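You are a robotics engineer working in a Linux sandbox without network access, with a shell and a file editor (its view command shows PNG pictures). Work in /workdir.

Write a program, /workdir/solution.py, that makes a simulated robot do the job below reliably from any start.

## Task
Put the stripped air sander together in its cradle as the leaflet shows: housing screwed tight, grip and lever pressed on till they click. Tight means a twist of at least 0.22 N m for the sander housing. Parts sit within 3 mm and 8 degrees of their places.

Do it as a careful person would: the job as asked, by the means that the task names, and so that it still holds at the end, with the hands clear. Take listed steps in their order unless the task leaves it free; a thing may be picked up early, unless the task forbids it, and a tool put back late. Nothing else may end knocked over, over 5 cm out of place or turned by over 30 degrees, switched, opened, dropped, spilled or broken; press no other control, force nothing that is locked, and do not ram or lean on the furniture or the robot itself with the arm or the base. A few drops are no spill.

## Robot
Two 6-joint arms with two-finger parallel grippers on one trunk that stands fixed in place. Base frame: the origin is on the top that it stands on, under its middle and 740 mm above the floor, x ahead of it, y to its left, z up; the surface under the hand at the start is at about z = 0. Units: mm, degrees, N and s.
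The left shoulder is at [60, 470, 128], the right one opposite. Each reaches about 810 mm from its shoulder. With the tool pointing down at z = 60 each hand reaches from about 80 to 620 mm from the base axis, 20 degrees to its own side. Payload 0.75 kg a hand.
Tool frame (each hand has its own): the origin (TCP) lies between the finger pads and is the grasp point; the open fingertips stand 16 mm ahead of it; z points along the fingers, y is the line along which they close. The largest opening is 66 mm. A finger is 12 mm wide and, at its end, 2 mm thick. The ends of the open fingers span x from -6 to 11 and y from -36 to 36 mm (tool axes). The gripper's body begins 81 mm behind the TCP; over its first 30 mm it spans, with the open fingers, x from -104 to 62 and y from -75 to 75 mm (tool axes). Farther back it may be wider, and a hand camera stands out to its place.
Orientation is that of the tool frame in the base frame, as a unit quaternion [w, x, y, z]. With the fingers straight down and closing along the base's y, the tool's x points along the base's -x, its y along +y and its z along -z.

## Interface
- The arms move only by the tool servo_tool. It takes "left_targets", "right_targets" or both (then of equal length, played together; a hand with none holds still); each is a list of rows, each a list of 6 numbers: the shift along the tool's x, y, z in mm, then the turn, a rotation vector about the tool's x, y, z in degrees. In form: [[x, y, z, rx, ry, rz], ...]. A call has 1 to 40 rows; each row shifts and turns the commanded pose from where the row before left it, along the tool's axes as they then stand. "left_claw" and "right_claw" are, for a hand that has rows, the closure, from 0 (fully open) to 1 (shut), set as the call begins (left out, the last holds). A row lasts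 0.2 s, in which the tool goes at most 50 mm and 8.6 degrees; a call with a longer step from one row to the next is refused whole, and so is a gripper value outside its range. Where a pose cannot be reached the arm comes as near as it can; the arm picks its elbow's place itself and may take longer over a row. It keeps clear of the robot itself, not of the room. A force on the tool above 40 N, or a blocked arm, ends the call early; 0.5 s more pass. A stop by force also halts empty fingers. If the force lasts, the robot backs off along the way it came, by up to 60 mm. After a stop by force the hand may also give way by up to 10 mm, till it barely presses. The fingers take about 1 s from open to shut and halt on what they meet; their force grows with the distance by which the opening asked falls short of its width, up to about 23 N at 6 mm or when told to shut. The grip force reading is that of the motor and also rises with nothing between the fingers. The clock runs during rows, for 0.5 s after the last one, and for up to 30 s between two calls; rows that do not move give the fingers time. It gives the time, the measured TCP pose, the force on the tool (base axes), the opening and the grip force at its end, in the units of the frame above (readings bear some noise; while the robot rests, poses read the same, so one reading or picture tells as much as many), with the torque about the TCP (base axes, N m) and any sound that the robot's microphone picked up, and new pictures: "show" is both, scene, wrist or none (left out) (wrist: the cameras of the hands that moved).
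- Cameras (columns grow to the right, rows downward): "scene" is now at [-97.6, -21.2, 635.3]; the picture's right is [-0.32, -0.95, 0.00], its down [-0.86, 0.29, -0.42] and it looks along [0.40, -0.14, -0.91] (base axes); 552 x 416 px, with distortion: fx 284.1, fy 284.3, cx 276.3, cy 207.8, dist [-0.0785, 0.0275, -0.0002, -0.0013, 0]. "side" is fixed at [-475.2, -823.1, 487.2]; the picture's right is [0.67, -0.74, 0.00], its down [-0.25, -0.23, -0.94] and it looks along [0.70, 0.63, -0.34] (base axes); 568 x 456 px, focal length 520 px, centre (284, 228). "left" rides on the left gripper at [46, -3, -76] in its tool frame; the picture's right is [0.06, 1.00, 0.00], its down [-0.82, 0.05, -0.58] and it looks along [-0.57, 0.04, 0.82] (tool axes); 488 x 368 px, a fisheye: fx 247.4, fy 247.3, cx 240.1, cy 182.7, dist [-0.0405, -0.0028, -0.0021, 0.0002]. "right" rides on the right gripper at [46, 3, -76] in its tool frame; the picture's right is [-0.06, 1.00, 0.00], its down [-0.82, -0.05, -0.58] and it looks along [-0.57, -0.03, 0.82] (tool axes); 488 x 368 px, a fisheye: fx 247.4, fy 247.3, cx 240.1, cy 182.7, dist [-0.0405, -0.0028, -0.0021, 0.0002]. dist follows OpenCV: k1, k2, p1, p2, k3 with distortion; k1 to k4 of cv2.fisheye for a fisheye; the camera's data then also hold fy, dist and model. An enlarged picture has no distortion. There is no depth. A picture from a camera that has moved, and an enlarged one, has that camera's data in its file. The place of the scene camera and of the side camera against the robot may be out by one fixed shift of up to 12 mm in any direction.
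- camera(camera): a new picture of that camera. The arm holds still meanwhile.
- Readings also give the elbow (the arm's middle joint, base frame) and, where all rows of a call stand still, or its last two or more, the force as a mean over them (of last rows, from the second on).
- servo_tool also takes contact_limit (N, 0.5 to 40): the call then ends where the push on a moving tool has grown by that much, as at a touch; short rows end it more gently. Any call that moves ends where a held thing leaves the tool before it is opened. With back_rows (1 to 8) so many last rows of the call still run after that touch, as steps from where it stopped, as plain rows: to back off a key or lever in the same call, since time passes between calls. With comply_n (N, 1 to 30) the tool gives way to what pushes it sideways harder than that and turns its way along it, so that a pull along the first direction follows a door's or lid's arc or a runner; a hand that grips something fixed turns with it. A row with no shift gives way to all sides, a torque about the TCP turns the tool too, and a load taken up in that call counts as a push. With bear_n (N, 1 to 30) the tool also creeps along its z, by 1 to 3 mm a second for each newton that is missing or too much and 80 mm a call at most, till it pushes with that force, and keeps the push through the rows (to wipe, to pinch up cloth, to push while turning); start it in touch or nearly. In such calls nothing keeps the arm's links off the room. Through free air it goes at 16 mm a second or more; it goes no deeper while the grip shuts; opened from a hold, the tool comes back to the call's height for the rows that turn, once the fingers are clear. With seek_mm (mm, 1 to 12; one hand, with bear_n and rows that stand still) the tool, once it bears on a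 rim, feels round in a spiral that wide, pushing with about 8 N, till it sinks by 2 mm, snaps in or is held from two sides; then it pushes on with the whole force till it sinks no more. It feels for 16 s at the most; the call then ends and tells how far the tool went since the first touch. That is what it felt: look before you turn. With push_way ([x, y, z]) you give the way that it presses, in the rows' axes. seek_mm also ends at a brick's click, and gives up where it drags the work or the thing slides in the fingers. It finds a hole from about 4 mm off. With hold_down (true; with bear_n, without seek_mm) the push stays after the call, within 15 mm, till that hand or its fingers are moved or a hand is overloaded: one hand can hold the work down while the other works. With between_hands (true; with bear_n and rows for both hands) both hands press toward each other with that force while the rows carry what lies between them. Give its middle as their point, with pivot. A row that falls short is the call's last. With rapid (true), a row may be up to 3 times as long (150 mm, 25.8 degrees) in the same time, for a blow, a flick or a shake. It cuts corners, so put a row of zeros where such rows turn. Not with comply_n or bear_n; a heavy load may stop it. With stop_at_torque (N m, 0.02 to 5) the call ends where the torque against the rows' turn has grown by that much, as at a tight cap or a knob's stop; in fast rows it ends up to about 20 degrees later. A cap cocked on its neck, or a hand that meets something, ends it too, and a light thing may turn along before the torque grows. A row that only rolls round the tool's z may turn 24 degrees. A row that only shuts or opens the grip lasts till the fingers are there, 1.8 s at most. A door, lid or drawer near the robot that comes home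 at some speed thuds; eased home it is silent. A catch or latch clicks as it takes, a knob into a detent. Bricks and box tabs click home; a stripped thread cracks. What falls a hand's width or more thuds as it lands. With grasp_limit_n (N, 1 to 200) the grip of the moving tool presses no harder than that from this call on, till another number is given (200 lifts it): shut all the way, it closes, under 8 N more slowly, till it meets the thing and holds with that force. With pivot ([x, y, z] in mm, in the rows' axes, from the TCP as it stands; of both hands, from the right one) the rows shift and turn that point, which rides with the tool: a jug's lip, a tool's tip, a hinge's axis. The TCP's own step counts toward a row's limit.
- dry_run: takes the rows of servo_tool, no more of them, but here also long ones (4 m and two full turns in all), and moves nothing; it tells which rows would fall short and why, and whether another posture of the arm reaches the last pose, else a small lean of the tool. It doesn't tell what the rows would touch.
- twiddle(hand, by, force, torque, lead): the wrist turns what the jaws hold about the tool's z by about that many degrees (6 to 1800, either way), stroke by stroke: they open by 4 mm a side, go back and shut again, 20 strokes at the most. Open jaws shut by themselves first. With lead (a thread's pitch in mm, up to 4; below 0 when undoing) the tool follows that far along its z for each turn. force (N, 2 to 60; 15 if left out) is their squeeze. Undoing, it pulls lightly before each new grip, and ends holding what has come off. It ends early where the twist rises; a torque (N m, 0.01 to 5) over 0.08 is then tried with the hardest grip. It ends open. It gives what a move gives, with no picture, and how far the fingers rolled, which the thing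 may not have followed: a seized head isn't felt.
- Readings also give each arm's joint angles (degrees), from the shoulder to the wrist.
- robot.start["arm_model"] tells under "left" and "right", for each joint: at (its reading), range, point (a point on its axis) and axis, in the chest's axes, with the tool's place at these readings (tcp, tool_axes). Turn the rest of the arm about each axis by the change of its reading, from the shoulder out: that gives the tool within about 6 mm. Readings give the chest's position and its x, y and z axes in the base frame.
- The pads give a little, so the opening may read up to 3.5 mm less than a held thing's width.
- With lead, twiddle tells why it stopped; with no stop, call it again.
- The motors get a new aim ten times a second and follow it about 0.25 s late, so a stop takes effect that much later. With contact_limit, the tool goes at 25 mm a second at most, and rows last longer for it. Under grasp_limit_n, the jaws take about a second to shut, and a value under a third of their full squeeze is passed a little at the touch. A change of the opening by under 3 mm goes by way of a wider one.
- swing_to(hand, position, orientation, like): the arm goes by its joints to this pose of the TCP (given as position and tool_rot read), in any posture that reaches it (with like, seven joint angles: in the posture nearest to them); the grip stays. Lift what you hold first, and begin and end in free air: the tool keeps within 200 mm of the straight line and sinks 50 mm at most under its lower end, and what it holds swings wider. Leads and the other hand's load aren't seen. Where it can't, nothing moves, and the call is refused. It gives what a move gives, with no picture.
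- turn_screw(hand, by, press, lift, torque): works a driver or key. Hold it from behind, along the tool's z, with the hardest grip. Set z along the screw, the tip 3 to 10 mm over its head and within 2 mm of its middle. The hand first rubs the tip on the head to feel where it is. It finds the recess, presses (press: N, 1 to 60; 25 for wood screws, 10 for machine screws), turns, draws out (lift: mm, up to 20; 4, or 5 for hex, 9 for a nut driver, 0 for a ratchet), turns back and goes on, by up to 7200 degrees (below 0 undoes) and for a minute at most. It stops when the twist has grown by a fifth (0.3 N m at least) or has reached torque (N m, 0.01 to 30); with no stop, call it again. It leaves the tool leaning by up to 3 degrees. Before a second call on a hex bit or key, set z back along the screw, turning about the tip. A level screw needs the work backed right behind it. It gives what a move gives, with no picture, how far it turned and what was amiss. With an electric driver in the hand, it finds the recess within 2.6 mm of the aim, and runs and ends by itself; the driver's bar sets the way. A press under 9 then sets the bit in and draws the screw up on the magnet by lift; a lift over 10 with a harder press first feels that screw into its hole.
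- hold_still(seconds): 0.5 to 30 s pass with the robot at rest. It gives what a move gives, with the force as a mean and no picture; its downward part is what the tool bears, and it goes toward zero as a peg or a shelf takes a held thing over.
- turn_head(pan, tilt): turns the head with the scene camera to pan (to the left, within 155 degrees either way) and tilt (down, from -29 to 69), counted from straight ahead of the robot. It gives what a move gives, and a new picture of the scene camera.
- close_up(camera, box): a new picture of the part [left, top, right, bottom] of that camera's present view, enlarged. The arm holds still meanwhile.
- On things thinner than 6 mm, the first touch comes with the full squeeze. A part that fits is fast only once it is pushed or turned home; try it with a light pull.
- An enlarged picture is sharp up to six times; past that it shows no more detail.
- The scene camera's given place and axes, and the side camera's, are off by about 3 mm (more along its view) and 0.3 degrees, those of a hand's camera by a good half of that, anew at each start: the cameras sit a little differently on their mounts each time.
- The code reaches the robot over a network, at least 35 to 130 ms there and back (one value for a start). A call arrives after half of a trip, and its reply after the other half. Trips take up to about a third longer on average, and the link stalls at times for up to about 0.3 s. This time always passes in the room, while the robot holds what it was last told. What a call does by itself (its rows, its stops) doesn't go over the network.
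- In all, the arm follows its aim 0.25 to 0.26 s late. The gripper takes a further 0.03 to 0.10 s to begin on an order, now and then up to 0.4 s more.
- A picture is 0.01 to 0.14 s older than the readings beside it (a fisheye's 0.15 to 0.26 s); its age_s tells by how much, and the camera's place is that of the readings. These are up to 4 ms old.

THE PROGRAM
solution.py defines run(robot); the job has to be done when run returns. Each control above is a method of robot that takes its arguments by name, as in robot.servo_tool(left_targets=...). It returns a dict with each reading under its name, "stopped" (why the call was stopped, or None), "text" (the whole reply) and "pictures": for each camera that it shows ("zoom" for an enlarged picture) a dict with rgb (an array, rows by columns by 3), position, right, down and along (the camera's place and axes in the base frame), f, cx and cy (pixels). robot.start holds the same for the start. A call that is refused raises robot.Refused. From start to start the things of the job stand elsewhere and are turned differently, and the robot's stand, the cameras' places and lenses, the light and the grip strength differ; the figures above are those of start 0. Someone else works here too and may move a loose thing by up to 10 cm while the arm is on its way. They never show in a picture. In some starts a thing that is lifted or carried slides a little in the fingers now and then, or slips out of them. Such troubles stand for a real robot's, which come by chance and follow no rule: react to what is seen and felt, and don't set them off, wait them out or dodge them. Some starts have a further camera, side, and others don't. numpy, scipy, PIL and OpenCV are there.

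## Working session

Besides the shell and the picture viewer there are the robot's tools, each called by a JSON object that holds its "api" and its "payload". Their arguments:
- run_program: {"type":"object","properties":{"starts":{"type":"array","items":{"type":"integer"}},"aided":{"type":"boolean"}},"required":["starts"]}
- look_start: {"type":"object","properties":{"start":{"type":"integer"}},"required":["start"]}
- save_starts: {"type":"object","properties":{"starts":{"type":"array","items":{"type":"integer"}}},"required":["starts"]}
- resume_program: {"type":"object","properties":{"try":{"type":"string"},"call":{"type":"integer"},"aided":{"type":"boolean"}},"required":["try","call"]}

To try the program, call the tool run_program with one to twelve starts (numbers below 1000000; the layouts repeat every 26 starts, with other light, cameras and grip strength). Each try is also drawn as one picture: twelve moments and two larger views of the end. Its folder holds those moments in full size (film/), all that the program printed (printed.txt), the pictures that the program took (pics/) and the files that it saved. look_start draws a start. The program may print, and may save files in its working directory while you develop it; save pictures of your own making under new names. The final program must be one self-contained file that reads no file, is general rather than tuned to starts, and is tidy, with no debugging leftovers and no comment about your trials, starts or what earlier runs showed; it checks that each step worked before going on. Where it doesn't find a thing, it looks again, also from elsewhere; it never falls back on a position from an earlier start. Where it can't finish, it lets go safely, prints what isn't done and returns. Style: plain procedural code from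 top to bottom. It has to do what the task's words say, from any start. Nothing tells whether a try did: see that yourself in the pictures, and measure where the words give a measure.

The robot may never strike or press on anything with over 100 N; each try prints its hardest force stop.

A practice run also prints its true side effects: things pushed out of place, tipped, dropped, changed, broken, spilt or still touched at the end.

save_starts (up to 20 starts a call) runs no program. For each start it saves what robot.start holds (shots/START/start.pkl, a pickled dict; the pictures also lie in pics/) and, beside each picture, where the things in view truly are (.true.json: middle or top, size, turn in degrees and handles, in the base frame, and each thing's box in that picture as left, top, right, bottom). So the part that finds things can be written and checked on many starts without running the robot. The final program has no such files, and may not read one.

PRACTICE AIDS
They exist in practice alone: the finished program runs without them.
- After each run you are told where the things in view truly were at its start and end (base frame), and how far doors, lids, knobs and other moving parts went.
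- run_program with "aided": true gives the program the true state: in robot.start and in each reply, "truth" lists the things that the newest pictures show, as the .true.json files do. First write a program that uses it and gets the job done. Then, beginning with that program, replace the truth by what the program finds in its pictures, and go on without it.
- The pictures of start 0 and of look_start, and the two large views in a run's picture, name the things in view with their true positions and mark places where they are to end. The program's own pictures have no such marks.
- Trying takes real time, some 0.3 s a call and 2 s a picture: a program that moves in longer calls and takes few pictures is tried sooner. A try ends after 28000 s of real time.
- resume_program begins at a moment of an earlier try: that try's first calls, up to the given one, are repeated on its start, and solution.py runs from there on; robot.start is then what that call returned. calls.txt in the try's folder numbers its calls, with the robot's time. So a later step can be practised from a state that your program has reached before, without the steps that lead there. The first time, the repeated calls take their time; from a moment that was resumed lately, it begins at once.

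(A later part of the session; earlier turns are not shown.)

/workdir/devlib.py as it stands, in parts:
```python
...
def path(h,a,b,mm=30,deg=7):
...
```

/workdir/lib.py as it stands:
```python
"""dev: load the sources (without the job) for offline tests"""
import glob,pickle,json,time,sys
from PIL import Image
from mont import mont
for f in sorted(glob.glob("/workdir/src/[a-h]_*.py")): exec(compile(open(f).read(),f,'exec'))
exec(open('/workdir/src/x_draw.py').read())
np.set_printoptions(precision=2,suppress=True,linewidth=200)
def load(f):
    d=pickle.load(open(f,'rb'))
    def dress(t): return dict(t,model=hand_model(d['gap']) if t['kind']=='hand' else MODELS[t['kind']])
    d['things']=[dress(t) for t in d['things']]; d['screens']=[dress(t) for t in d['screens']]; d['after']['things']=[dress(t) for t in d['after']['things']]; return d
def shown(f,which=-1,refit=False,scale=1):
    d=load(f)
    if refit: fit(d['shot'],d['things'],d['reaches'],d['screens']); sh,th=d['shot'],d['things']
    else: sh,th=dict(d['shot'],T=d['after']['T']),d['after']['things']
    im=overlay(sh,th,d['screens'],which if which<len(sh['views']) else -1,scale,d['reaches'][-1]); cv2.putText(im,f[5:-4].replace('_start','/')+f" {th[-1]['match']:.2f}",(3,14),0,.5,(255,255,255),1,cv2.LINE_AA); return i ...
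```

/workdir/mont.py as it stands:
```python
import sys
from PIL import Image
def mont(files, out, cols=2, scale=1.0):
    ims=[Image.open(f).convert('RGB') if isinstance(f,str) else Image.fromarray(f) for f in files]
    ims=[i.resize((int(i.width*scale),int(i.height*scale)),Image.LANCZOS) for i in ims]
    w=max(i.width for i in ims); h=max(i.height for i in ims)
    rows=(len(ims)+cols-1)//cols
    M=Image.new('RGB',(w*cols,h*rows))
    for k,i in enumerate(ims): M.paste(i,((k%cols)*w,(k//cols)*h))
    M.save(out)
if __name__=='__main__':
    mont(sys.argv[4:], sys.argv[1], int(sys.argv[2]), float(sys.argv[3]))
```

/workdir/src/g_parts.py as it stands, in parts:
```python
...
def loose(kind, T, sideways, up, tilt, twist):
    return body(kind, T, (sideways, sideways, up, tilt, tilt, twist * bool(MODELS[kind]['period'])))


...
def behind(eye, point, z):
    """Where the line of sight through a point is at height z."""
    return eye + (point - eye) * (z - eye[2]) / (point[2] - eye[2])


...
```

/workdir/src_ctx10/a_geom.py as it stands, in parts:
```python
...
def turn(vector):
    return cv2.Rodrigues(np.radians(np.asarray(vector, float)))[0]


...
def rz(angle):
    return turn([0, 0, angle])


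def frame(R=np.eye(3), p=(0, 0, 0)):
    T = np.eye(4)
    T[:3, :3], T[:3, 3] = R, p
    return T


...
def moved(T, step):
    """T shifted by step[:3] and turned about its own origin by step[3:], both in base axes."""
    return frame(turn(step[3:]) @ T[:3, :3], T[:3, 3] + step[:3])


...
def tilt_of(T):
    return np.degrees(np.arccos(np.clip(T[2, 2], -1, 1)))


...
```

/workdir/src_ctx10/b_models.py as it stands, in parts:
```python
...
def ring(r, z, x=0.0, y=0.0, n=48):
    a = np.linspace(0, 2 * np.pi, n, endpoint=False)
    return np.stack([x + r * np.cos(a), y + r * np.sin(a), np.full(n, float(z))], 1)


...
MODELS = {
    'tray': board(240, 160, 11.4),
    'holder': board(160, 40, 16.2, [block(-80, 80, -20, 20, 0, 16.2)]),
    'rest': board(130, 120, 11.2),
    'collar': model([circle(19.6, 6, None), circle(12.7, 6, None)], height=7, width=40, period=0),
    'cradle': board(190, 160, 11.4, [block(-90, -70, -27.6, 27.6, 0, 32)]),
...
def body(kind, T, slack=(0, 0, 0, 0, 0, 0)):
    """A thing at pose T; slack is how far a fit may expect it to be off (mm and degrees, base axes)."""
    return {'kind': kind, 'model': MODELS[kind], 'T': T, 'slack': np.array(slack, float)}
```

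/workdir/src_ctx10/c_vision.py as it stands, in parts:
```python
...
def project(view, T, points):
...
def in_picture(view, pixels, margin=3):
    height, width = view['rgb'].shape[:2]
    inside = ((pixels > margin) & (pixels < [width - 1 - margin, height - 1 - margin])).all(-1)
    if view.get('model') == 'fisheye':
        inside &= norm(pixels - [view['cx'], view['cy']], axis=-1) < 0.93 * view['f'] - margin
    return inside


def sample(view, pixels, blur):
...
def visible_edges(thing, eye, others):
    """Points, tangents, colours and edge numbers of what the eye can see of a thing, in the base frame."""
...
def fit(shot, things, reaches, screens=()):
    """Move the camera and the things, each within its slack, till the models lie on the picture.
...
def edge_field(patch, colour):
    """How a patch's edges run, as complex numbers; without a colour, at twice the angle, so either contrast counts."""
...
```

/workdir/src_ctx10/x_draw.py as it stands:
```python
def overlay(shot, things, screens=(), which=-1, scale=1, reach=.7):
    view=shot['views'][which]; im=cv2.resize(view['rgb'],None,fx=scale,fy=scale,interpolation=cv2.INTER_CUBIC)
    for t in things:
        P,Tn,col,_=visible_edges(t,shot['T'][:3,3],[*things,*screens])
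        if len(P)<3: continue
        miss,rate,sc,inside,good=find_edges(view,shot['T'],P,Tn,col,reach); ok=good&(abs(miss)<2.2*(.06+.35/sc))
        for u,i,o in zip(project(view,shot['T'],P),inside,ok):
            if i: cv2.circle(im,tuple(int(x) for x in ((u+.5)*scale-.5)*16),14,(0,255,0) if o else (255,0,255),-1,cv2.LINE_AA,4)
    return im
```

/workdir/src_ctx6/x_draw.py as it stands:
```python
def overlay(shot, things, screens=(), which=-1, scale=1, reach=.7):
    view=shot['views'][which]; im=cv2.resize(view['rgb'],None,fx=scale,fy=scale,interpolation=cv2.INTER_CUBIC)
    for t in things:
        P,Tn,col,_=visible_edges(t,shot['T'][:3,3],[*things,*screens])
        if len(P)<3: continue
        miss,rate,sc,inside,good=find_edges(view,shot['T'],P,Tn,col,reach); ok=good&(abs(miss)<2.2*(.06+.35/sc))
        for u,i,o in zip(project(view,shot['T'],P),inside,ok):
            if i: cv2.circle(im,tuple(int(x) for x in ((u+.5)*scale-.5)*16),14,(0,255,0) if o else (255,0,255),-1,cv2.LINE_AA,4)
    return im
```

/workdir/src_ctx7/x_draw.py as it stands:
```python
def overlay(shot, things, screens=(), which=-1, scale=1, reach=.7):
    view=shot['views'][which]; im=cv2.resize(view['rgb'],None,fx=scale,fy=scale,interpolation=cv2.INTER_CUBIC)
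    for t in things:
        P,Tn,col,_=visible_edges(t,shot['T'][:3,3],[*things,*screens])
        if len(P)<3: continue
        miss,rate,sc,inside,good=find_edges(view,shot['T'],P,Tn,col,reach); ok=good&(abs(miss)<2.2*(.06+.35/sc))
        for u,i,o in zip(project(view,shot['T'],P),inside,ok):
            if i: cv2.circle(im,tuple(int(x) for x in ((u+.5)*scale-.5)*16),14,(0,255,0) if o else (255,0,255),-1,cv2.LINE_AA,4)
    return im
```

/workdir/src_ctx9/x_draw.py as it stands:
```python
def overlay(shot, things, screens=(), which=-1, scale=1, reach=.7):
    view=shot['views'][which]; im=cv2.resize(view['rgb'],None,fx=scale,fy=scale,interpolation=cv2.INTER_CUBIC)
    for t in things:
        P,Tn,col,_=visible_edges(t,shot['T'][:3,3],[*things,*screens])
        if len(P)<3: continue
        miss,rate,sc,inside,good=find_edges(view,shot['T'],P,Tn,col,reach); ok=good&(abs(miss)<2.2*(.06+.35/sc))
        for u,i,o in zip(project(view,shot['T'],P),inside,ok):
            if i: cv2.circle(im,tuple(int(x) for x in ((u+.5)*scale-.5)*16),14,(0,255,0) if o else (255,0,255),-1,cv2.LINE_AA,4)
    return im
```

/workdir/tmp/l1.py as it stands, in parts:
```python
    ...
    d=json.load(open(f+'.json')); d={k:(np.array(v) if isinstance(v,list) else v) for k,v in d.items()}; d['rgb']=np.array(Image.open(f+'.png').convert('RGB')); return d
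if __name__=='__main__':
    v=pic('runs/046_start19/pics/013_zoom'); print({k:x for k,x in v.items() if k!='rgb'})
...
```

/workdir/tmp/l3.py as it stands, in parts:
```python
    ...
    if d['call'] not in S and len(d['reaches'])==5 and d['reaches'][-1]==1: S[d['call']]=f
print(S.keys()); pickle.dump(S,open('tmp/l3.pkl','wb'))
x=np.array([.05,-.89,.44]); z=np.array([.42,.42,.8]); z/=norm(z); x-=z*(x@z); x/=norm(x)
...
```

```bash
cd /workdir && cp -r src src_ctx11 && cat > tmp/h1.py <<'E'
from lib import *
def hunt(shot, kind, middle, half, attitudes, step=2.5):
    """Match a model in each of these attitudes against a shot, round middle and on its level; gives (score, pose), best first."""
    view, eye, shape = shot['views'][-1], shot['T'][:3, 3], MODELS[kind]
    size, count = int(1.3 * shape['radius'] / step) + 2, int(half / step)
    axis = np.arange(-count - size, count + size + 1) * step
    grid = middle + np.stack(np.meshgrid(axis, axis, [0]), -1)[:, :, 0]
    pixels = project(view, shot['T'], grid)
    patch = cv2.GaussianBlur(sample(view, pixels, 2), (0, 0), 0.8)
    field = in_picture(view, pixels) * edge_field(patch, None)
    field, results = np.dstack([field.real, field.imag]).astype(np.float32), []
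    for R in attitudes:
        T = frame(R, middle - R @ shape['middle'])
        points, tangents, _, _ = visible_edges(body(kind, T), eye, [])
        at, ahead = ((eye + (p - eye) * (middle[2] - eye[2]) / (p[:, 2:] - eye[2]) - middle) @ [1, 1j, 0] for p in (points, points + tangents))
        ways = -(ahead - at) ** 2 / abs(ahead - at)
        kernel = np.zeros((2 * size + 1, 2 * size + 1, 2), np.float32)
        at = np.round(at / step) + size * (1 + 1j)
        np.add.at(kernel, (at.imag.astype(int), at.real.astype(int)), np.c_[ways.real, ways.imag])
        _, score, _, (column, row) = cv2.minMaxLoc(cv2.matchTemplate(field, kernel, cv2.TM_CCORR))
        results.append((score / abs(ways).sum(), moved(T, np.r_[grid[row + size, column + size] - middle, 0, 0, 0])))
    return sorted(results, key=lambda pair: -pair[0])
if __name__=='__main__':
  S=pickle.load(open('tmp/l3.pkl','rb'))
  for c in (126,129,132,175,224,227,353,356,359,362,414,417,420):
    d=load(S[c]); shot=d['shot']; v=shot['views'][-1]
    ray=shot['T'][:3,:3]@[(243.5-v['cx'])/v['f'],(243.5-v['cy'])/v['f'],1]; place=behind(shot['T'][:3,3],shot['T'][:3,3]+ray,35)
    t0=time.time(); res=[]
    att=[turn(w)@rz(y) for w in np.vstack([[0,0,0],ring(18,0,n=6),ring(35,0,n=10)]) for y in range(0,360,12)]
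    for z in (25,45):
        res+=hunt(shot,'lever',np.r_[place[:2],z],60,att)[:5]
    t1=time.time(); out=[]
    for s,g in res:
        p=loose('lever',g,5,8,8,20); fit(shot,[p],(4,3,2,2,1.5,1,.7),d['screens']); out.append((round(s,2),round(p['match'],2),round(tilt_of(p['T']))))
    print(c,place.round(),round(t1-t0,1),round(time.time()-t1,1),out)
E
time PYTHONPATH=$PYTHONPATH:. python3 tmp/h1.py
```

```text
126 [ 237. -502.   35.] 2.0 0.3 [(np.float64(0.6), 0.66, 18), (np.float64(0.57), 0.94, 40), (np.float64(0.54), 0.56, 29), (np.float64(0.53), 0.64, 35), (np.float64(0.52), 0.64, 23), (np.float64(0.57), 0.69, 19), (np.float64(0.56), 0.65, 24), (np.float64(0.56), 0.66, 38), (np.float64(0.55), 0.51, 30), (np.float64(0.55), 0.65, 20)]
129 [ 185. -474.   35.] 2.1 0.3 [(np.float64(0.61), 0.64, 30), (np.float64(0.58), 0.7, 35), (np.float64(0.57), 0.88, 37), (np.float64(0.56), 0.69, 35), (np.float64(0.56), 0.53, 31), (np.float64(0.57), 0.62, 11), (np.float64(0.55), 0.4, 14), (np.float64(0.55), 0.65, 21), (np.float64(0.54), 0.7, 41), (np.float64(0.54), 0.66, 36)]
132 [ 188. -528.   35.] 2.1 0.3 [(np.float64(0.61), 0.57, 31), (np.float64(0.57), 0.87, 36), (np.float64(0.57), 0.66, 38), (np.float64(0.56), 0.5, 32), (np.float64(0.54), 0.64, 13), (np.float64(0.57), 0.66, 12), (np.float64(0.57), 0.69, 32), (np.float64(0.56), 0.63, 18), (np.float64(0.56), 0.52, 33), (np.float64(0.56), 0.71, 16)]
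175 [ 144. -510.   35.] 2.1 0.3 [(np.float64(0.58), 0.53, 18), (np.float64(0.56), 0.64, 14), (np.float64(0.55), 0.61, 20), (np.float64(0.55), 0.62, 31), (np.float64(0.54), 0.85, 36), (np.float64(0.58), 0.65, 20), (np.float64(0.53), 0.64, 21), (np.float64(0.52), 0.51, 15), (np.float64(0.51), 0.51, 42), (np.float64(0.51), 0.49, 15)]
224 [ 142. -460.   35.] 2.1 0.3 [(np.float64(0.6), 0.86, 37), (np.float64(0.54), 0.34, 15), (np.float64(0.53), 0.46, 14), (np.float64(0.52), 0.69, 34), (np.float64(0.51), 0.65, 15), (np.float64(0.57), 0.4, 25), (np.float64(0.55), 0.59, 38), (np.float64(0.53), 0.45, 11), (np.float64(0.53), 0.49, 31), (np.float64(0.52), 0.83, 37)]
227 [ 144. -510.   35.] 2.0 0.2 [(np.float64(0.56), 0.49, 17), (np.float64(0.55), 0.66, 14), (np.float64(0.55), 0.48, 34), (np.float64(0.54), 0.81, 37), (np.float64(0.54), 0.62, 20), (np.float64(0.58), 0.66, 21), (np.float64(0.52), 0.54, 15), (np.float64(0.52), 0.65, 21), (np.float64(0.52), 0.48, 44), (np.float64(0.5), 0.58, 16)]
353 [ 215. -546.   35.] 1.7 0.3 [(np.float64(0.64), 0.79, 30), (np.float64(0.63), 0.81, 35), (np.float64(0.59), 0.57, 13), (np.float64(0.58), 0.61, 10), (np.float64(0.58), 0.83, 5), (np.float64(0.57), 0.51, 35), (np.float64(0.56), 0.64, 36), (np.float64(0.55), 0.65, 10), (np.float64(0.55), 0.38, 16), (np.float64(0.54), 0.71, 14)]
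356 [ 164. -516.   35.] 2.1 0.3 [(np.float64(0.65), 0.74, 29), (np.float64(0.64), 0.63, 11), (np.float64(0.63), 0.71, 7), (np.float64(0.59), 0.78, 36), (np.float64(0.57), 0.68, 24), (np.float64(0.58), 0.57, 30), (np.float64(0.58), 0.56, 10), (np.float64(0.55), 0.68, 22), (np.float64(0.55), 0.36, 37), (np.float64(0.55), 0.47, 16)]
359 [ 166. -572.   35.] 2.0 0.3 [(np.float64(0.56), 0.47, 37), (np.float64(0.55), 0.42, 16), (np.float64(0.54), 0.59, 14), (np.float64(0.53), 0.62, 32), (np.float64(0.53), 0.56, 4), (np.float64(0.59), 0.69, 11), (np.float64(0.58), 0.36, 34), (np.float64(0.58), 0.45, 15), (np.float64(0.58), 0.66, 30), (np.float64(0.57), 0.51, 35)]
362 [ 196. -486.   35.] 2.0 0.3 [(np.float64(0.68), 0.99, 30), (np.float64(0.66), 0.67, 3), (np.float64(0.65), 0.74, 12), (np.float64(0.64), 0.78, 15), (np.float64(0.6), 0.68, 33), (np.float64(0.6), 0.69, 14), (np.float64(0.58), 0.75, 17), (np.float64(0.56), 0.61, 16), (np.float64(0.56), 0.72, 16), (np.float64(0.55), 0.73, 2)]
414 [ 216. -546.   35.] 2.1 0.3 [(np.float64(0.62), 0.65, 6), (np.float64(0.61), 0.63, 15), (np.float64(0.6), 0.61, 1), (np.float64(0.58), 0.83, 35), (np.float64(0.58), 0.95, 31), (np.float64(0.57), 0.37, 37), (np.float64(0.57), 0.61, 33), (np.float64(0.57), 0.43, 17), (np.float64(0.56), 0.59, 16), (np.float64(0.56), 0.72, 11)]
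417 [ 164. -516.   35.] 2.1 0.3 [(np.float64(0.53), 0.52, 33), (np.float64(0.51), 0.47, 6), (np.float64(0.51), 0.63, 17), (np.float64(0.51), 0.37, 41), (np.float64(0.5), 0.41, 41), (np.float64(0.51), 0.73, 15), (np.float64(0.5), 0.41, 43), (np.float64(0.49), 0.55, 5), (np.float64(0.49), 0.39, 18), (np.float64(0.49), 0.38, 17)]
420 [ 167. -571.   35.] 1.9 0.2 [(np.float64(0.55), 0.58, 6), (np.float64(0.55), 0.51, 21), (np.float64(0.54), 0.35, 38), (np.float64(0.54), 0.56, 17), (np.float64(0.54), 0.62, 13), (np.float64(0.55), 0.5, 24), (np.float64(0.52), 0.57, 13), (np.float64(0.52), 0.53, 22), (np.float64(0.52), 0.55, 13), (np.float64(0.51), 0.43, 19)]
real	0m31.066s
user	0m29.886s
sys	0m0.249s
```

```bash
cd /workdir && cat > tmp/h2.py <<'E'
from lib import *
import os,re,collections
out=[]
for pr in sorted(glob.glob('runs/0[34]*_start*/printed.txt')):
    cnt=collections.defaultdict(list)
    for l in open(pr):
        m=re.match(r'\s+\[(f\d+_\w+) c(\d+)\]\s+([a-z ]+) m([\d.]+)/',l)
        if m: cnt[m[2]].append((m[1],m[3],float(m[4])))
    for c,L in cnt.items():
        if len(L)>=14 and 'vane' not in L[0][1] and L[0][1]!='lever':
            f=os.path.dirname(pr)+'/'+L[0][0]+'.pkl'
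            if not os.path.exists(f): continue
            d=pickle.load(open(f,'rb'))
            if d['reaches'][-1]==1 and len(d['reaches'])==5:
                b=max(L,key=lambda x:x[2]); out.append((f,os.path.dirname(pr)+'/'+b[0]+'.pkl',b[1],b[2]))
pickle.dump(out,open('tmp/h2.pkl','wb'))
for o in out: print(o[1][5:],o[3])
E
time PYTHONPATH=$PYTHONPATH:. python3 tmp/h2.py
```

```text
042_start104/f233_upperplate.pkl 0.75
042_start104/f269_upperplate.pkl 0.6
042_start104/f367_upperplate.pkl 0.75
042_start104/f472_upperplate.pkl 0.97
042_start104/f592_upperplate.pkl 0.97
042_start104/f772_upperplate.pkl 0.72
042_start104/f876_bearing.pkl 0.3
042_start104/f918_bearing.pkl 0.31
042_start104/f966_bearing.pkl 0.31
042_start104/f1018_bearing.pkl 1.0
042_start104/f1065_bearing.pkl 1.0
042_start104/f1114_bearing.pkl 1.0
042_start105/f191_cylinder.pkl 0.81
042_start105/f283_cylinder.pkl 0.82
042_start105/f383_cylinder.pkl 0.81
042_start105/f474_cylinder.pkl 0.29
042_start105/f574_cylinder.pkl 0.38
042_start105/f659_cylinder.pkl 0.26
042_start105/f755_cylinder.pkl 0.62
042_start105/f851_cylinder.pkl 0.37
042_start105/f947_cylinder.pkl 0.28
042_start105/f1141_cylinder.pkl 0.79
042_start105/f1233_cylinder.pkl 0.84
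042_start105/f1333_cylinder.pkl 0.81
042_start105/f1417_cylinder.pkl 0.29
042_start105/f1513_cylinder.pkl 0.33
042_start105/f1621_cylinder.pkl 0.26
042_start105/f1705_cylinder.pkl 0.62
042_start105/f1805_cylinder.pkl 0.44
042_start105/f1901_cylinder.pkl 0.33
042_start105/f2091_cylinder.pkl 0.83
042_start105/f2187_cylinder.pkl 0.82
042_start105/f2283_cylinder.pkl 0.81
042_start105/f2379_cylinder.pkl 0.32
042_start105/f2463_cylinder.pkl 0.35
042_start105/f2563_cylinder.pkl 0.26
042_start105/f2655_cylinder.pkl 0.62
042_start105/f2750_cylinder.pkl 0.51
042_start105/f2859_cylinder.pkl 0.42
042_start105/f2990_rotor.pkl 0.59
042_start105/f3086_rotor.pkl 0.59
042_start105/f3183_rotor.pkl 0.59
042_start105/f3266_rotor.pkl 0.31
042_start105/f3377_rotor.pkl 0.43
042_start105/f3471_rotor.pkl 0.43
042_start105/f3559_rotor.pkl 0.39
042_start105/f3653_rotor.pkl 0.23
042_start105/f3749_rotor.pkl 0.41
042_start105/f3866_rotor.pkl 0.59
042_start105/f3962_rotor.pkl 0.6
042_start105/f4058_rotor.pkl 0.56
042_start105/f4141_rotor.pkl 0.35
042_start105/f4240_rotor.pkl 0.37
042_start105/f4336_rotor.pkl 0.34
042_start105/f4430_rotor.pkl 0.44
042_start105/f4530_rotor.pkl 0.22
042_start105/f4624_rotor.pkl 0.37
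042_start105/f4747_rotor.pkl 0.7
042_start105/f4840_rotor.pkl 0.56
042_start105/f4936_rotor.pkl 0.56
042_start105/f5021_rotor.pkl 0.35
042_start105/f5129_rotor.pkl 0.37
042_start105/f5224_rotor.pkl 0.38
042_start105/f5310_rotor.pkl 0.46
042_start105/f5408_rotor.pkl 0.18
042_start105/f5510_rotor.pkl 0.38
042_start105/f5626_housing.pkl 0.23
042_start105/f5723_housing.pkl 0.17
042_start105/f5823_housing.pkl 0.15
042_start105/f5915_housing.pkl 0.12
042_start105/f6019_housing.pkl 0.23
042_start105/f6115_housing.pkl 0.18
042_start105/f6241_housing.pkl 0.23
042_start105/f6325_housing.pkl 0.23
042_start105/f6425_housing.pkl 0.17
042_start105/f6529_housing.pkl 0.13
042_start105/f6613_housing.pkl 0.19
042_start105/f6709_housing.pkl 0.18
042_start105/f6831_housing.pkl 0.24
042_start105/f6940_housing.pkl 0.14
042_start105/f7028_housing.pkl 0.22
042_start105/f7132_housing.pkl 0.13
042_start105/f7223_housing.pkl 0.22
042_start105/f7320_housing.pkl 0.18
042_start106/f172_cylinder.pkl 0.59
042_start106/f268_cylinder.pkl 0.44
042_start106/f364_cylinder.pkl 0.48
042_start106/f460_cylinder.pkl 0.38
042_start106/f560_cylinder.pkl 0.5
042_start106/f664_cylinder.pkl 0.29
042_start106/f756_cylinder.pkl 0.57
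042_start106/f843_cylinder.pkl 0.44
042_start106/f939_cylinder.pkl 0.49
042_start106/f1044_cylinder.pkl 0.83
042_start106/f1140_cylinder.pkl 0.85
042_start106/f1240_cylinder.pkl 0.8
042_start106/f1409_cylinder.pkl 0.58
042_start106/f1505_cylinder.pkl 0.52
042_start106/f1600_cylinder.pkl 0.44
042_start106/f1701_cylinder.pkl 0.38
042_start106/f1797_cylinder.pkl 0.51
042_start106/f1897_cylinder.pkl 0.26
042_start106/f2051_cylinder.pkl 0.72
042_start106/f2080_cylinder.pkl 0.38
042_start106/f2181_cylinder.pkl 0.5
042_start106/f2285_cylinder.pkl 0.82
042_start106/f2381_cylinder.pkl 0.84
042_start106/f2511_cylinder.pkl 0.8
042_start106/f2646_cylinder.pkl 0.51
042_start106/f2741_cylinder.pkl 0.56
042_start106/f2850_cylinder.pkl 0.46
042_start106/f2938_cylinder.pkl 0.38
042_start106/f3030_cylinder.pkl 0.48
042_start106/f3138_cylinder.pkl 0.28
042_start106/f3221_cylinder.pkl 0.64
042_start106/f3318_cylinder.pkl 0.34
042_start106/f3418_cylinder.pkl 0.47
042_start106/f3522_cylinder.pkl 0.82
042_start106/f3614_cylinder.pkl 0.86
042_start106/f3748_cylinder.pkl 0.8
042_start106/f3840_rotor.pkl 0.28
042_start106/f3942_rotor.pkl 0.24
042_start106/f4034_rotor.pkl 0.26
042_start106/f4128_rotor.pkl 0.28
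042_start106/f4221_rotor.pkl 0.35
042_start106/f4328_rotor.pkl 0.32
042_start106/f4413_rotor.pkl 0.29
042_start106/f4508_rotor.pkl 0.31
042_start106/f4612_rotor.pkl 0.27
042_start106/f4716_rotor.pkl 0.72
042_start106/f4812_rotor.pkl 0.74
042_start106/f4905_rotor.pkl 0.66
042_start106/f5008_rotor.pkl 0.34
042_start106/f5102_rotor.pkl 0.28
042_start106/f5200_rotor.pkl 0.27
042_start106/f5296_rotor.pkl 0.27
042_start106/f5388_rotor.pkl 0.38
042_start106/f5488_rotor.pkl 0.32
042_start106/f5594_rotor.pkl 0.28
042_start106/f5675_rotor.pkl 0.28
042_start106/f5772_rotor.pkl 0.23
042_start106/f5917_rotor.pkl 0.74
042_start106/f5976_rotor.pkl 0.69
042_start106/f6074_rotor.pkl 0.65
042_start106/f6173_rotor.pkl 0.27
042_start106/f6266_rotor.pkl 0.26
042_start106/f6367_rotor.pkl 0.29
042_start106/f6470_rotor.pkl 0.26
042_start106/f6552_rotor.pkl 0.35
042_start106/f6655_rotor.pkl 0.31
042_start106/f6748_rotor.pkl 0.26
042_start106/f6844_rotor.pkl 0.28
042_start106/f6940_rotor.pkl 0.28
042_start106/f7049_rotor.pkl 0.73
042_start106/f7144_rotor.pkl 0.75
042_start106/f7239_rotor.pkl 0.62
042_start106/f7405_upperplate.pkl 0.63
042_start106/f7504_upperplate.pkl 0.54
042_start106/f7605_upperplate.pkl 0.71
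042_start106/f7705_upperplate.pkl 0.24
042_start106/f7797_upperplate.pkl 0.7
042_start106/f7912_upperplate.pkl 0.39
042_start106/f8036_upperplate.pkl 0.75
042_start106/f8101_upperplate.pkl 0.71
042_start106/f8196_upperplate.pkl 0.71
042_start106/f8316_upperplate.pkl 0.92
042_start106/f8428_upperplate.pkl 0.9
042_start106/f8538_upperplate.pkl 0.9
042_start106/f8662_upperplate.pkl 0.74
042_start106/f8736_upperplate.pkl 0.53
042_start106/f8856_upperplate.pkl 0.75
042_start106/f8983_upperplate.pkl 0.63
042_start106/f9082_upperplate.pkl 0.64
042_start106/f9183_upperplate.pkl 0.7
042_start106/f9280_upperplate.pkl 0.24
042_start106/f9375_upperplate.pkl 0.69
042_start106/f9492_upperplate.pkl 0.36
042_start106/f9608_upperplate.pkl 0.74
042_start106/f9677_upperplate.pkl 0.71
042_start106/f9773_upperplate.pkl 0.71
042_start106/f9897_upperplate.pkl 0.92
042_start106/f10023_upperplate.pkl 0.9
042_start106/f10116_upperplate.pkl 0.92
042_start106/f10210_upperplate.pkl 0.74
042_start106/f10315_upperplate.pkl 0.53
042_start106/f10406_upperplate.pkl 0.75
042_start107/f290_cylinder.pkl 0.86
042_start107/f386_cylinder.pkl 0.65
042_start107/f486_cylinder.pkl 0.85
042_start107/f570_cylinder.pkl 0.59
042_start107/f666_cylinder.pkl 0.44
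042_start107/f765_cylinder.pkl 0.47
042_start107/f865_cylinder.pkl 0.6
042_start107/f962_cylinder.pkl 0.54
042_start107/f1050_cylinder.pkl 0.69
042_start107/f1245_cylinder.pkl 0.84
042_start107/f1333_cylinder.pkl 0.45
042_start107/f1437_cylinder.pkl 0.83
042_start107/f1524_cylinder.pkl 0.5
042_start107/f1624_cylinder.pkl 0.44
042_start107/f1713_cylinder.pkl 0.5
042_start107/f1809_cylinder.pkl 0.64
042_start107/f1905_cylinder.pkl 0.61
042_start107/f2000_cylinder.pkl 0.66
042_start107/f2196_cylinder.pkl 0.83
042_start107/f2288_cylinder.pkl 0.52
042_start107/f2388_cylinder.pkl 0.82
042_start107/f2472_cylinder.pkl 0.59
042_start107/f2575_cylinder.pkl 0.44
042_start107/f2664_cylinder.pkl 0.61
042_start107/f2794_cylinder.pkl 0.72
042_start107/f2855_cylinder.pkl 0.48
042_start107/f2983_cylinder.pkl 0.72
042_start107/f3147_rotor.pkl 0.83
042_start107/f3209_rotor.pkl 0.85
042_start107/f3304_rotor.pkl 0.75
042_start107/f3388_rotor.pkl 0.43
042_start107/f3485_rotor.pkl 0.3
042_start107/f3589_rotor.pkl 0.42
042_start107/f3677_rotor.pkl 0.32
042_start107/f3780_rotor.pkl 0.27
042_start107/f3873_rotor.pkl 0.27
042_start107/f4041_rotor.pkl 0.84
042_start107/f4104_rotor.pkl 0.84
042_start107/f4200_rotor.pkl 0.73
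042_start107/f4286_rotor.pkl 0.42
042_start107/f4381_rotor.pkl 0.31
042_start107/f4477_rotor.pkl 0.44
042_start107/f4579_rotor.pkl 0.29
042_start107/f4675_rotor.pkl 0.48
042_start107/f4765_rotor.pkl 0.31
042_start107/f4903_rotor.pkl 0.82
042_start107/f5034_rotor.pkl 0.83
042_start107/f5095_rotor.pkl 0.73
042_start107/f5180_rotor.pkl 0.44
042_start107/f5288_rotor.pkl 0.15
042_start107/f5372_rotor.pkl 0.44
042_start107/f5468_rotor.pkl 0.31
042_start107/f5570_rotor.pkl 0.47
042_start107/f5665_rotor.pkl 0.24
042_start107/f5881_upperplate.pkl 0.94
042_start107/f5960_upperplate.pkl 0.95
042_start107/f6071_upperplate.pkl 0.67
042_start107/f6191_upperplate.pkl 0.61
042_start107/f6283_upperplate.pkl 0.63
042_start107/f6443_upperplate.pkl 0.73
042_start107/f6509_upperplate.pkl 0.75
042_start107/f6577_upperplate.pkl 0.74
042_start107/f6712_upperplate.pkl 0.75
042_start107/f6844_upperplate.pkl 1.0
042_start107/f7024_upperplate.pkl 0.98
042_start107/f7160_upperplate.pkl 0.95
042_start107/f7223_upperplate.pkl 0.62
042_start107/f7319_upperplate.pkl 0.62
042_start107/f7423_upperplate.pkl 0.5
042_start107/f7511_upperplate.pkl 0.75
042_start107/f7617_upperplate.pkl 0.66
042_start107/f7713_upperplate.pkl 0.75
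042_start107/f7999_grip.pkl 0.76
042_start107/f8014_grip.pkl 0.73
042_start107/f8081_grip.pkl 0.86
042_start108/f074_rotor.pkl 0.39
042_start108/f183_rotor.pkl 0.39
042_start108/f266_rotor.pkl 0.34
042_start108/f363_rotor.pkl 0.36
042_start108/f463_rotor.pkl 0.44
042_start108/f567_rotor.pkl 0.38
042_start108/f669_rotor.pkl 0.31
042_start108/f765_rotor.pkl 0.35
042_start108/f859_rotor.pkl 0.38
042_start108/f961_rotor.pkl 0.34
042_start108/f1058_rotor.pkl 0.44
042_start108/f1160_rotor.pkl 0.38
042_start108/f1291_housing.pkl 0.2
042_start108/f1387_housing.pkl 0.2
042_start108/f1474_housing.pkl 0.23
042_start108/f1575_housing.pkl 0.5
042_start108/f1666_housing.pkl 0.44
042_start108/f1775_housing.pkl 0.45
042_start108/f1890_housing.pkl 0.21
042_start108/f1991_housing.pkl 0.18
042_start108/f2083_housing.pkl 0.27
042_start108/f2187_housing.pkl 0.45
042_start108/f2279_housing.pkl 0.45
042_start108/f2375_housing.pkl 0.45
042_start108/f2498_housing.pkl 0.22
042_start108/f2593_housing.pkl 0.17
042_start108/f2685_housing.pkl 0.27
042_start108/f2778_housing.pkl 0.47
042_start108/f2874_housing.pkl 0.44
042_start108/f2981_housing.pkl 0.44
042_start108/f3082_collar.pkl 0.58
042_start108/f3144_collar.pkl 0.38
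042_start108/f3178_collar.pkl 0.45
042_start108/f3227_collar.pkl 0.51
042_start108/f3282_collar.pkl 0.53
042_start108/f3326_collar.pkl 0.51
042_start108/f3387_collar.pkl 0.59
042_start108/f3445_collar.pkl 0.29
042_start108/f3515_collar.pkl 0.75
042_start108/f3533_collar.pkl 0.48
042_start108/f3585_collar.pkl 0.55
042_start108/f3636_collar.pkl 0.56
042_start108/f3692_collar.pkl 0.46
042_start108/f3755_collar.pkl 0.37
042_start108/f3788_collar.pkl 0.54
042_start108/f3844_collar.pkl 0.48
042_start108/f3893_collar.pkl 0.52
042_start108/f3941_collar.pkl 0.56
042_start108/f3997_collar.pkl 0.45
042_start108/f4048_collar.pkl 0.3
042_start108/f4101_collar.pkl 0.31
042_start108/f4142_collar.pkl 0.46
042_start108/f4195_collar.pkl 0.54
042_start108/f4246_collar.pkl 0.52
042_start108/f4286_collar.pkl 0.56
042_start108/f4333_collar.pkl 0.41
042_start108/f4382_collar.pkl 0.45
042_start109/f129_lowerplate.pkl 0.97
042_start109/f246_lowerplate.pkl 0.95
042_start109/f357_lowerplate.pkl 0.97
042_start109/f567_bearing.pkl 0.89
042_start109/f612_bearing.pkl 0.91
042_start109/f666_bearing.pkl 0.87
042_start109/f710_bearing.pkl 0.57
042_start109/f757_bearing.pkl 0.5
042_start109/f822_bearing.pkl 0.93
042_start109/f890_bearing.pkl 0.89
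042_start109/f923_bearing.pkl 0.91
042_start109/f971_bearing.pkl 0.88
042_start109/f1017_bearing.pkl 0.62
042_start109/f1063_bearing.pkl 0.52
042_start109/f1146_bearing.pkl 0.75
042_start109/f1199_bearing.pkl 0.9
042_start109/f1247_bearing.pkl 0.92
042_start109/f1296_bearing.pkl 0.87
042_start109/f1326_bearing.pkl 0.59
042_start109/f1374_bearing.pkl 0.5
042_start109/f1440_bearing.pkl 0.94
042_start110/f192_cylinder.pkl 0.8
042_start110/f292_cylinder.pkl 0.91
042_start110/f388_cylinder.pkl 0.71
042_start110/f538_cylinder.pkl 0.71
042_start110/f568_cylinder.pkl 0.37
042_start110/f664_cylinder.pkl 0.22
042_start110/f760_cylinder.pkl 0.59
042_start110/f855_cylinder.pkl 0.5
042_start110/f952_cylinder.pkl 0.39
042_start110/f1130_cylinder.pkl 0.77
042_start110/f1222_cylinder.pkl 0.58
042_start110/f1322_cylinder.pkl 0.7
042_start110/f1414_cylinder.pkl 0.58
042_start110/f1502_cylinder.pkl 0.33
042_start110/f1598_cylinder.pkl 0.21
042_start110/f1694_cylinder.pkl 0.51
042_start110/f1798_cylinder.pkl 0.46
042_start110/f1886_cylinder.pkl 0.42
042_start110/f2081_cylinder.pkl 0.82
042_start110/f2173_cylinder.pkl 0.47
042_start110/f2273_cylinder.pkl 0.7
042_start110/f2356_cylinder.pkl 0.55
042_start110/f2457_cylinder.pkl 0.32
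042_start110/f2552_cylinder.pkl 0.21
042_start110/f2645_cylinder.pkl 0.59
042_start110/f2748_cylinder.pkl 0.47
042_start110/f2840_cylinder.pkl 0.33
042_start110/f3016_rotor.pkl 0.88
042_start110/f3075_rotor.pkl 0.87
042_start110/f3179_rotor.pkl 0.78
042_start110/f3256_rotor.pkl 0.28
042_start110/f3360_rotor.pkl 0.3
042_start110/f3448_rotor.pkl 0.33
042_start110/f3544_rotor.pkl 0.44
042_start110/f3640_rotor.pkl 0.26
042_start110/f3738_rotor.pkl 0.34
042_start110/f3899_rotor.pkl 0.87
042_start110/f3958_rotor.pkl 0.87
042_start110/f4062_rotor.pkl 0.76
042_start110/f4142_rotor.pkl 0.27
042_start110/f4240_rotor.pkl 0.33
042_start110/f4341_rotor.pkl 0.3
042_start110/f4431_rotor.pkl 0.44
042_start110/f4524_rotor.pkl 0.18
042_start110/f4618_rotor.pkl 0.35
042_start110/f4747_rotor.pkl 0.87
042_start110/f4843_rotor.pkl 0.85
042_start110/f4948_rotor.pkl 0.78
042_start110/f5031_rotor.pkl 0.32
042_start110/f5123_rotor.pkl 0.35
042_start110/f5215_rotor.pkl 0.3
042_start110/f5312_rotor.pkl 0.42
042_start110/f5414_rotor.pkl 0.2
042_start110/f5514_rotor.pkl 0.31
042_start111/f155_bearing.pkl 0.48
042_start111/f237_bearing.pkl 0.75
042_start111/f284_bearing.pkl 0.76
042_start111/f297_bearing.pkl 0.31
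042_start111/f351_bearing.pkl 0.19
042_start111/f396_bearing.pkl 0.33
042_start111/f441_bearing.pkl 0.31
042_start111/f488_bearing.pkl 0.32
042_start111/f537_bearing.pkl 0.24
042_start111/f620_bearing.pkl 0.5
042_start111/f702_bearing.pkl 0.73
042_start111/f750_bearing.pkl 0.79
042_start111/f762_bearing.pkl 0.31
042_start111/f814_bearing.pkl 0.18
042_start111/f858_bearing.pkl 0.32
042_start111/f906_bearing.pkl 0.31
042_start111/f953_bearing.pkl 0.31
042_start111/f1003_bearing.pkl 0.25
042_start111/f1079_bearing.pkl 0.47
042_start111/f1160_bearing.pkl 0.76
042_start111/f1208_bearing.pkl 0.81
042_start111/f1220_bearing.pkl 0.31
042_start111/f1275_bearing.pkl 0.2
042_start111/f1316_bearing.pkl 0.31
042_start111/f1364_bearing.pkl 0.31
042_start111/f1411_bearing.pkl 0.31
042_start111/f1458_bearing.pkl 0.27
042_start111/f1684_grip.pkl 0.45
042_start111/f1729_grip.pkl 0.45
042_start111/f1770_grip.pkl 0.37
042_start111/f1813_grip.pkl 0.56
042_start111/f1864_grip.pkl 0.56
042_start111/f1913_grip.pkl 0.53
042_start113/f321_upperplate.pkl 0.75
042_start113/f351_upperplate.pkl 0.56
042_start113/f443_upperplate.pkl 0.75
042_start113/f611_upperplate.pkl 0.71
042_start113/f696_upperplate.pkl 0.73
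042_start113/f776_upperplate.pkl 0.7
042_start114/f112_housing.pkl 0.39
042_start114/f216_housing.pkl 0.45
042_start114/f313_housing.pkl 0.44
042_start114/f401_housing.pkl 0.36
042_start114/f505_housing.pkl 0.14
042_start114/f596_housing.pkl 0.24
042_start114/f710_housing.pkl 0.39
042_start114/f805_housing.pkl 0.39
042_start114/f902_housing.pkl 0.45
042_start114/f994_housing.pkl 0.36
042_start114/f1094_housing.pkl 0.18
042_start114/f1190_housing.pkl 0.22
042_start114/f1281_housing.pkl 0.51
042_start114/f1370_housing.pkl 0.44
042_start114/f1478_housing.pkl 0.42
042_start114/f1586_housing.pkl 0.38
042_start114/f1681_housing.pkl 0.43
042_start114/f1777_housing.pkl 0.47
042_start114/f1862_housing.pkl 0.31
042_start114/f1969_housing.pkl 0.17
042_start114/f2066_housing.pkl 0.2
042_start114/f2154_housing.pkl 0.52
042_start114/f2246_housing.pkl 0.44
042_start114/f2354_housing.pkl 0.42
042_start115/f121_cylinder.pkl 0.74
042_start115/f213_cylinder.pkl 0.81
042_start115/f313_cylinder.pkl 0.77
042_start115/f445_rotor.pkl 0.35
042_start115/f534_rotor.pkl 0.38
042_start115/f635_rotor.pkl 0.32
042_start115/f756_rotor.pkl 0.3
042_start115/f854_rotor.pkl 0.39
042_start115/f940_rotor.pkl 0.27
042_start115/f1036_rotor.pkl 0.36
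042_start115/f1143_rotor.pkl 0.39
042_start115/f1240_rotor.pkl 0.36
042_start115/f1365_rotor.pkl 0.35
042_start115/f1460_rotor.pkl 0.39
042_start115/f1551_rotor.pkl 0.33
042_start115/f1644_rotor.pkl 0.36
042_start115/f1745_rotor.pkl 0.36
042_start115/f1834_rotor.pkl 0.34
042_start115/f2063_grip.pkl 0.41
042_start115/f2098_grip.pkl 0.33
042_start115/f2148_grip.pkl 0.29
042_start115/f2205_grip.pkl 0.5
042_start115/f2254_grip.pkl 0.67
042_start115/f2304_grip.pkl 0.68
042_start115/f2369_grip.pkl 0.77
042_start115/f2417_grip.pkl 0.8
042_start115/f2434_grip.pkl 0.82
042_start115/f2486_grip.pkl 0.38
042_start115/f2534_grip.pkl 0.4
042_start115/f2581_grip.pkl 0.3
042_start115/f2704_grip.pkl 0.4
042_start115/f2745_grip.pkl 0.33
042_start115/f2789_grip.pkl 0.33
042_start115/f2847_grip.pkl 0.5
042_start115/f2892_grip.pkl 0.68
042_start115/f2943_grip.pkl 0.72
042_start115/f2977_grip.pkl 0.65
042_start115/f3057_grip.pkl 0.8
042_start115/f3091_grip.pkl 0.81
042_start115/f3124_grip.pkl 0.4
042_start115/f3173_grip.pkl 0.39
042_start115/f3218_grip.pkl 0.37
043_start106/f117_upperplate.pkl 0.88
043_start106/f182_lowerplate.pkl 0.85
043_start106/f283_lowerplate.pkl 0.85
043_start106/f388_lowerplate.pkl 0.48
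043_start106/f484_lowerplate.pkl 0.87
043_start106/f600_lowerplate.pkl 0.43
043_start106/f805_upperplate.pkl 0.89
043_start106/f934_lowerplate.pkl 0.75
043_start106/f978_lowerplate.pkl 0.86
043_start106/f1074_lowerplate.pkl 0.46
043_start106/f1176_lowerplate.pkl 0.86
043_start106/f1277_lowerplate.pkl 0.44
043_start106/f1409_lowerplate.pkl 0.94
043_start106/f1485_lowerplate.pkl 0.84
043_start106/f1599_lowerplate.pkl 0.87
043_start106/f1799_upperplate.pkl 0.88
043_start106/f1894_lowerplate.pkl 0.58
043_start106/f1990_lowerplate.pkl 0.86
043_start106/f2099_lowerplate.pkl 0.51
043_start106/f2232_lowerplate.pkl 0.87
043_start106/f2301_lowerplate.pkl 0.45
043_start106/f2447_lowerplate.pkl 0.9
043_start106/f2516_lowerplate.pkl 0.86
043_start106/f2619_lowerplate.pkl 0.87
043_start106/f2893_upperplate.pkl 0.88
043_start106/f2920_lowerplate.pkl 0.6
043_start106/f3016_lowerplate.pkl 0.87
043_start106/f3121_lowerplate.pkl 0.5
043_start106/f3222_lowerplate.pkl 0.89
043_start106/f3326_lowerplate.pkl 0.45
043_start106/f3467_lowerplate.pkl 0.91
043_start106/f3619_lowerplate.pkl 0.84
043_start106/f3650_lowerplate.pkl 0.88
043_start106/f3886_upperplate.pkl 0.88
043_start106/f3947_lowerplate.pkl 0.58
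043_start106/f4078_lowerplate.pkl 0.86
043_start106/f4152_lowerplate.pkl 0.63
043_start106/f4288_lowerplate.pkl 0.87
043_start106/f4357_lowerplate.pkl 0.42
043_start106/f4491_lowerplate.pkl 0.92
043_start106/f4567_lowerplate.pkl 0.86
043_start106/f4722_lowerplate.pkl 0.87
043_start106/f4886_upperplate.pkl 0.89
043_start106/f4980_lowerplate.pkl 0.75
043_start106/f5081_lowerplate.pkl 0.87
043_start106/f5185_lowerplate.pkl 0.53
043_start106/f5281_lowerplate.pkl 0.89
043_start106/f5393_lowerplate.pkl 0.45
043_start106/f5539_lowerplate.pkl 0.91
043_start106/f5608_lowerplate.pkl 0.87
043_start106/f5719_lowerplate.pkl 0.88
044_start106/f085_upperplate.pkl 0.86
044_start106/f211_lowerplate.pkl 0.76
044_start106/f280_lowerplate.pkl 0.84
044_start106/f384_lowerplate.pkl 0.48
044_start106/f553_lowerplate.pkl 0.86
044_start106/f588_lowerplate.pkl 0.48
real	0m7.794s
user	0m1.033s
sys	0m0.877s
```

```bash
cd /workdir && cat > tmp/r0.py <<'E'
from lib import *
ims=[]
for f in sorted(glob.glob('runs/048_start*/rotor_0.pkl')):
    d=pickle.load(open(f,'rb')); sh=d['shot']; v=sh['views'][-1]; t=d['truth']
    u=project(v,sh['T'],np.array(t['centre'],float)).astype(int); print(f,t['centre'],t['tilt'],t['yaw'],u)
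    im=np.pad(v['rgb'],((70,70),(70,70),(0,0)))[u[1]:u[1]+140,u[0]:u[0]+140]; ims.append(cv2.resize(im,None,fx=2.5,fy=2.5,interpolation=cv2.INTER_CUBIC))
print(t)
mont(ims,'tmp/a.png',4,1)
E
PYTHONPATH=$PYTHONPATH:. python3 tmp/r0.py
```

```text
runs/048_start156/rotor_0.pkl [381.0, 110.0, 16.0] 90 -82.0 [248 322]
runs/048_start158/rotor_0.pkl [297.0, 214.0, 28.0] 90 -117.0 [248 328]
runs/048_start163/rotor_0.pkl [306.0, 262.0, 28.0] 90 122.0 [238 325]
runs/048_start164/rotor_0.pkl [293.0, 156.0, 16.0] 90 -155.0 [255 325]
runs/048_start166/rotor_0.pkl [255.0, 268.0, 28.0] 90 -139.0 [245 332]
runs/048_start167/rotor_0.pkl [328.0, 207.0, 28.0] 90 139.0 [244 329]
runs/048_start169/rotor_0.pkl [277.0, 238.0, 28.0] 90 162.0 [247 332]
runs/048_start171/rotor_0.pkl [381.0, 159.0, 16.0] 90 -56.0 [245 324]
runs/048_start173/rotor_0.pkl [217.0, 200.0, 28.0] 90 160.0 [263 325]
runs/048_start174/rotor_0.pkl [478.0, 201.0, 16.0] 90 -47.0 [234 325]
runs/048_start176/rotor_0.pkl [268.0, 180.0, 28.0] 90 -19.0 [257 328]
{'name': 'slotted rotor', 'centre': [268.0, 180.0, 28.0], 'size': [32.0, 32.0, 22.0], 'yaw': -19.0, 'tilt': 90, 'foot_top_z': [12.0, 44.0]}
```

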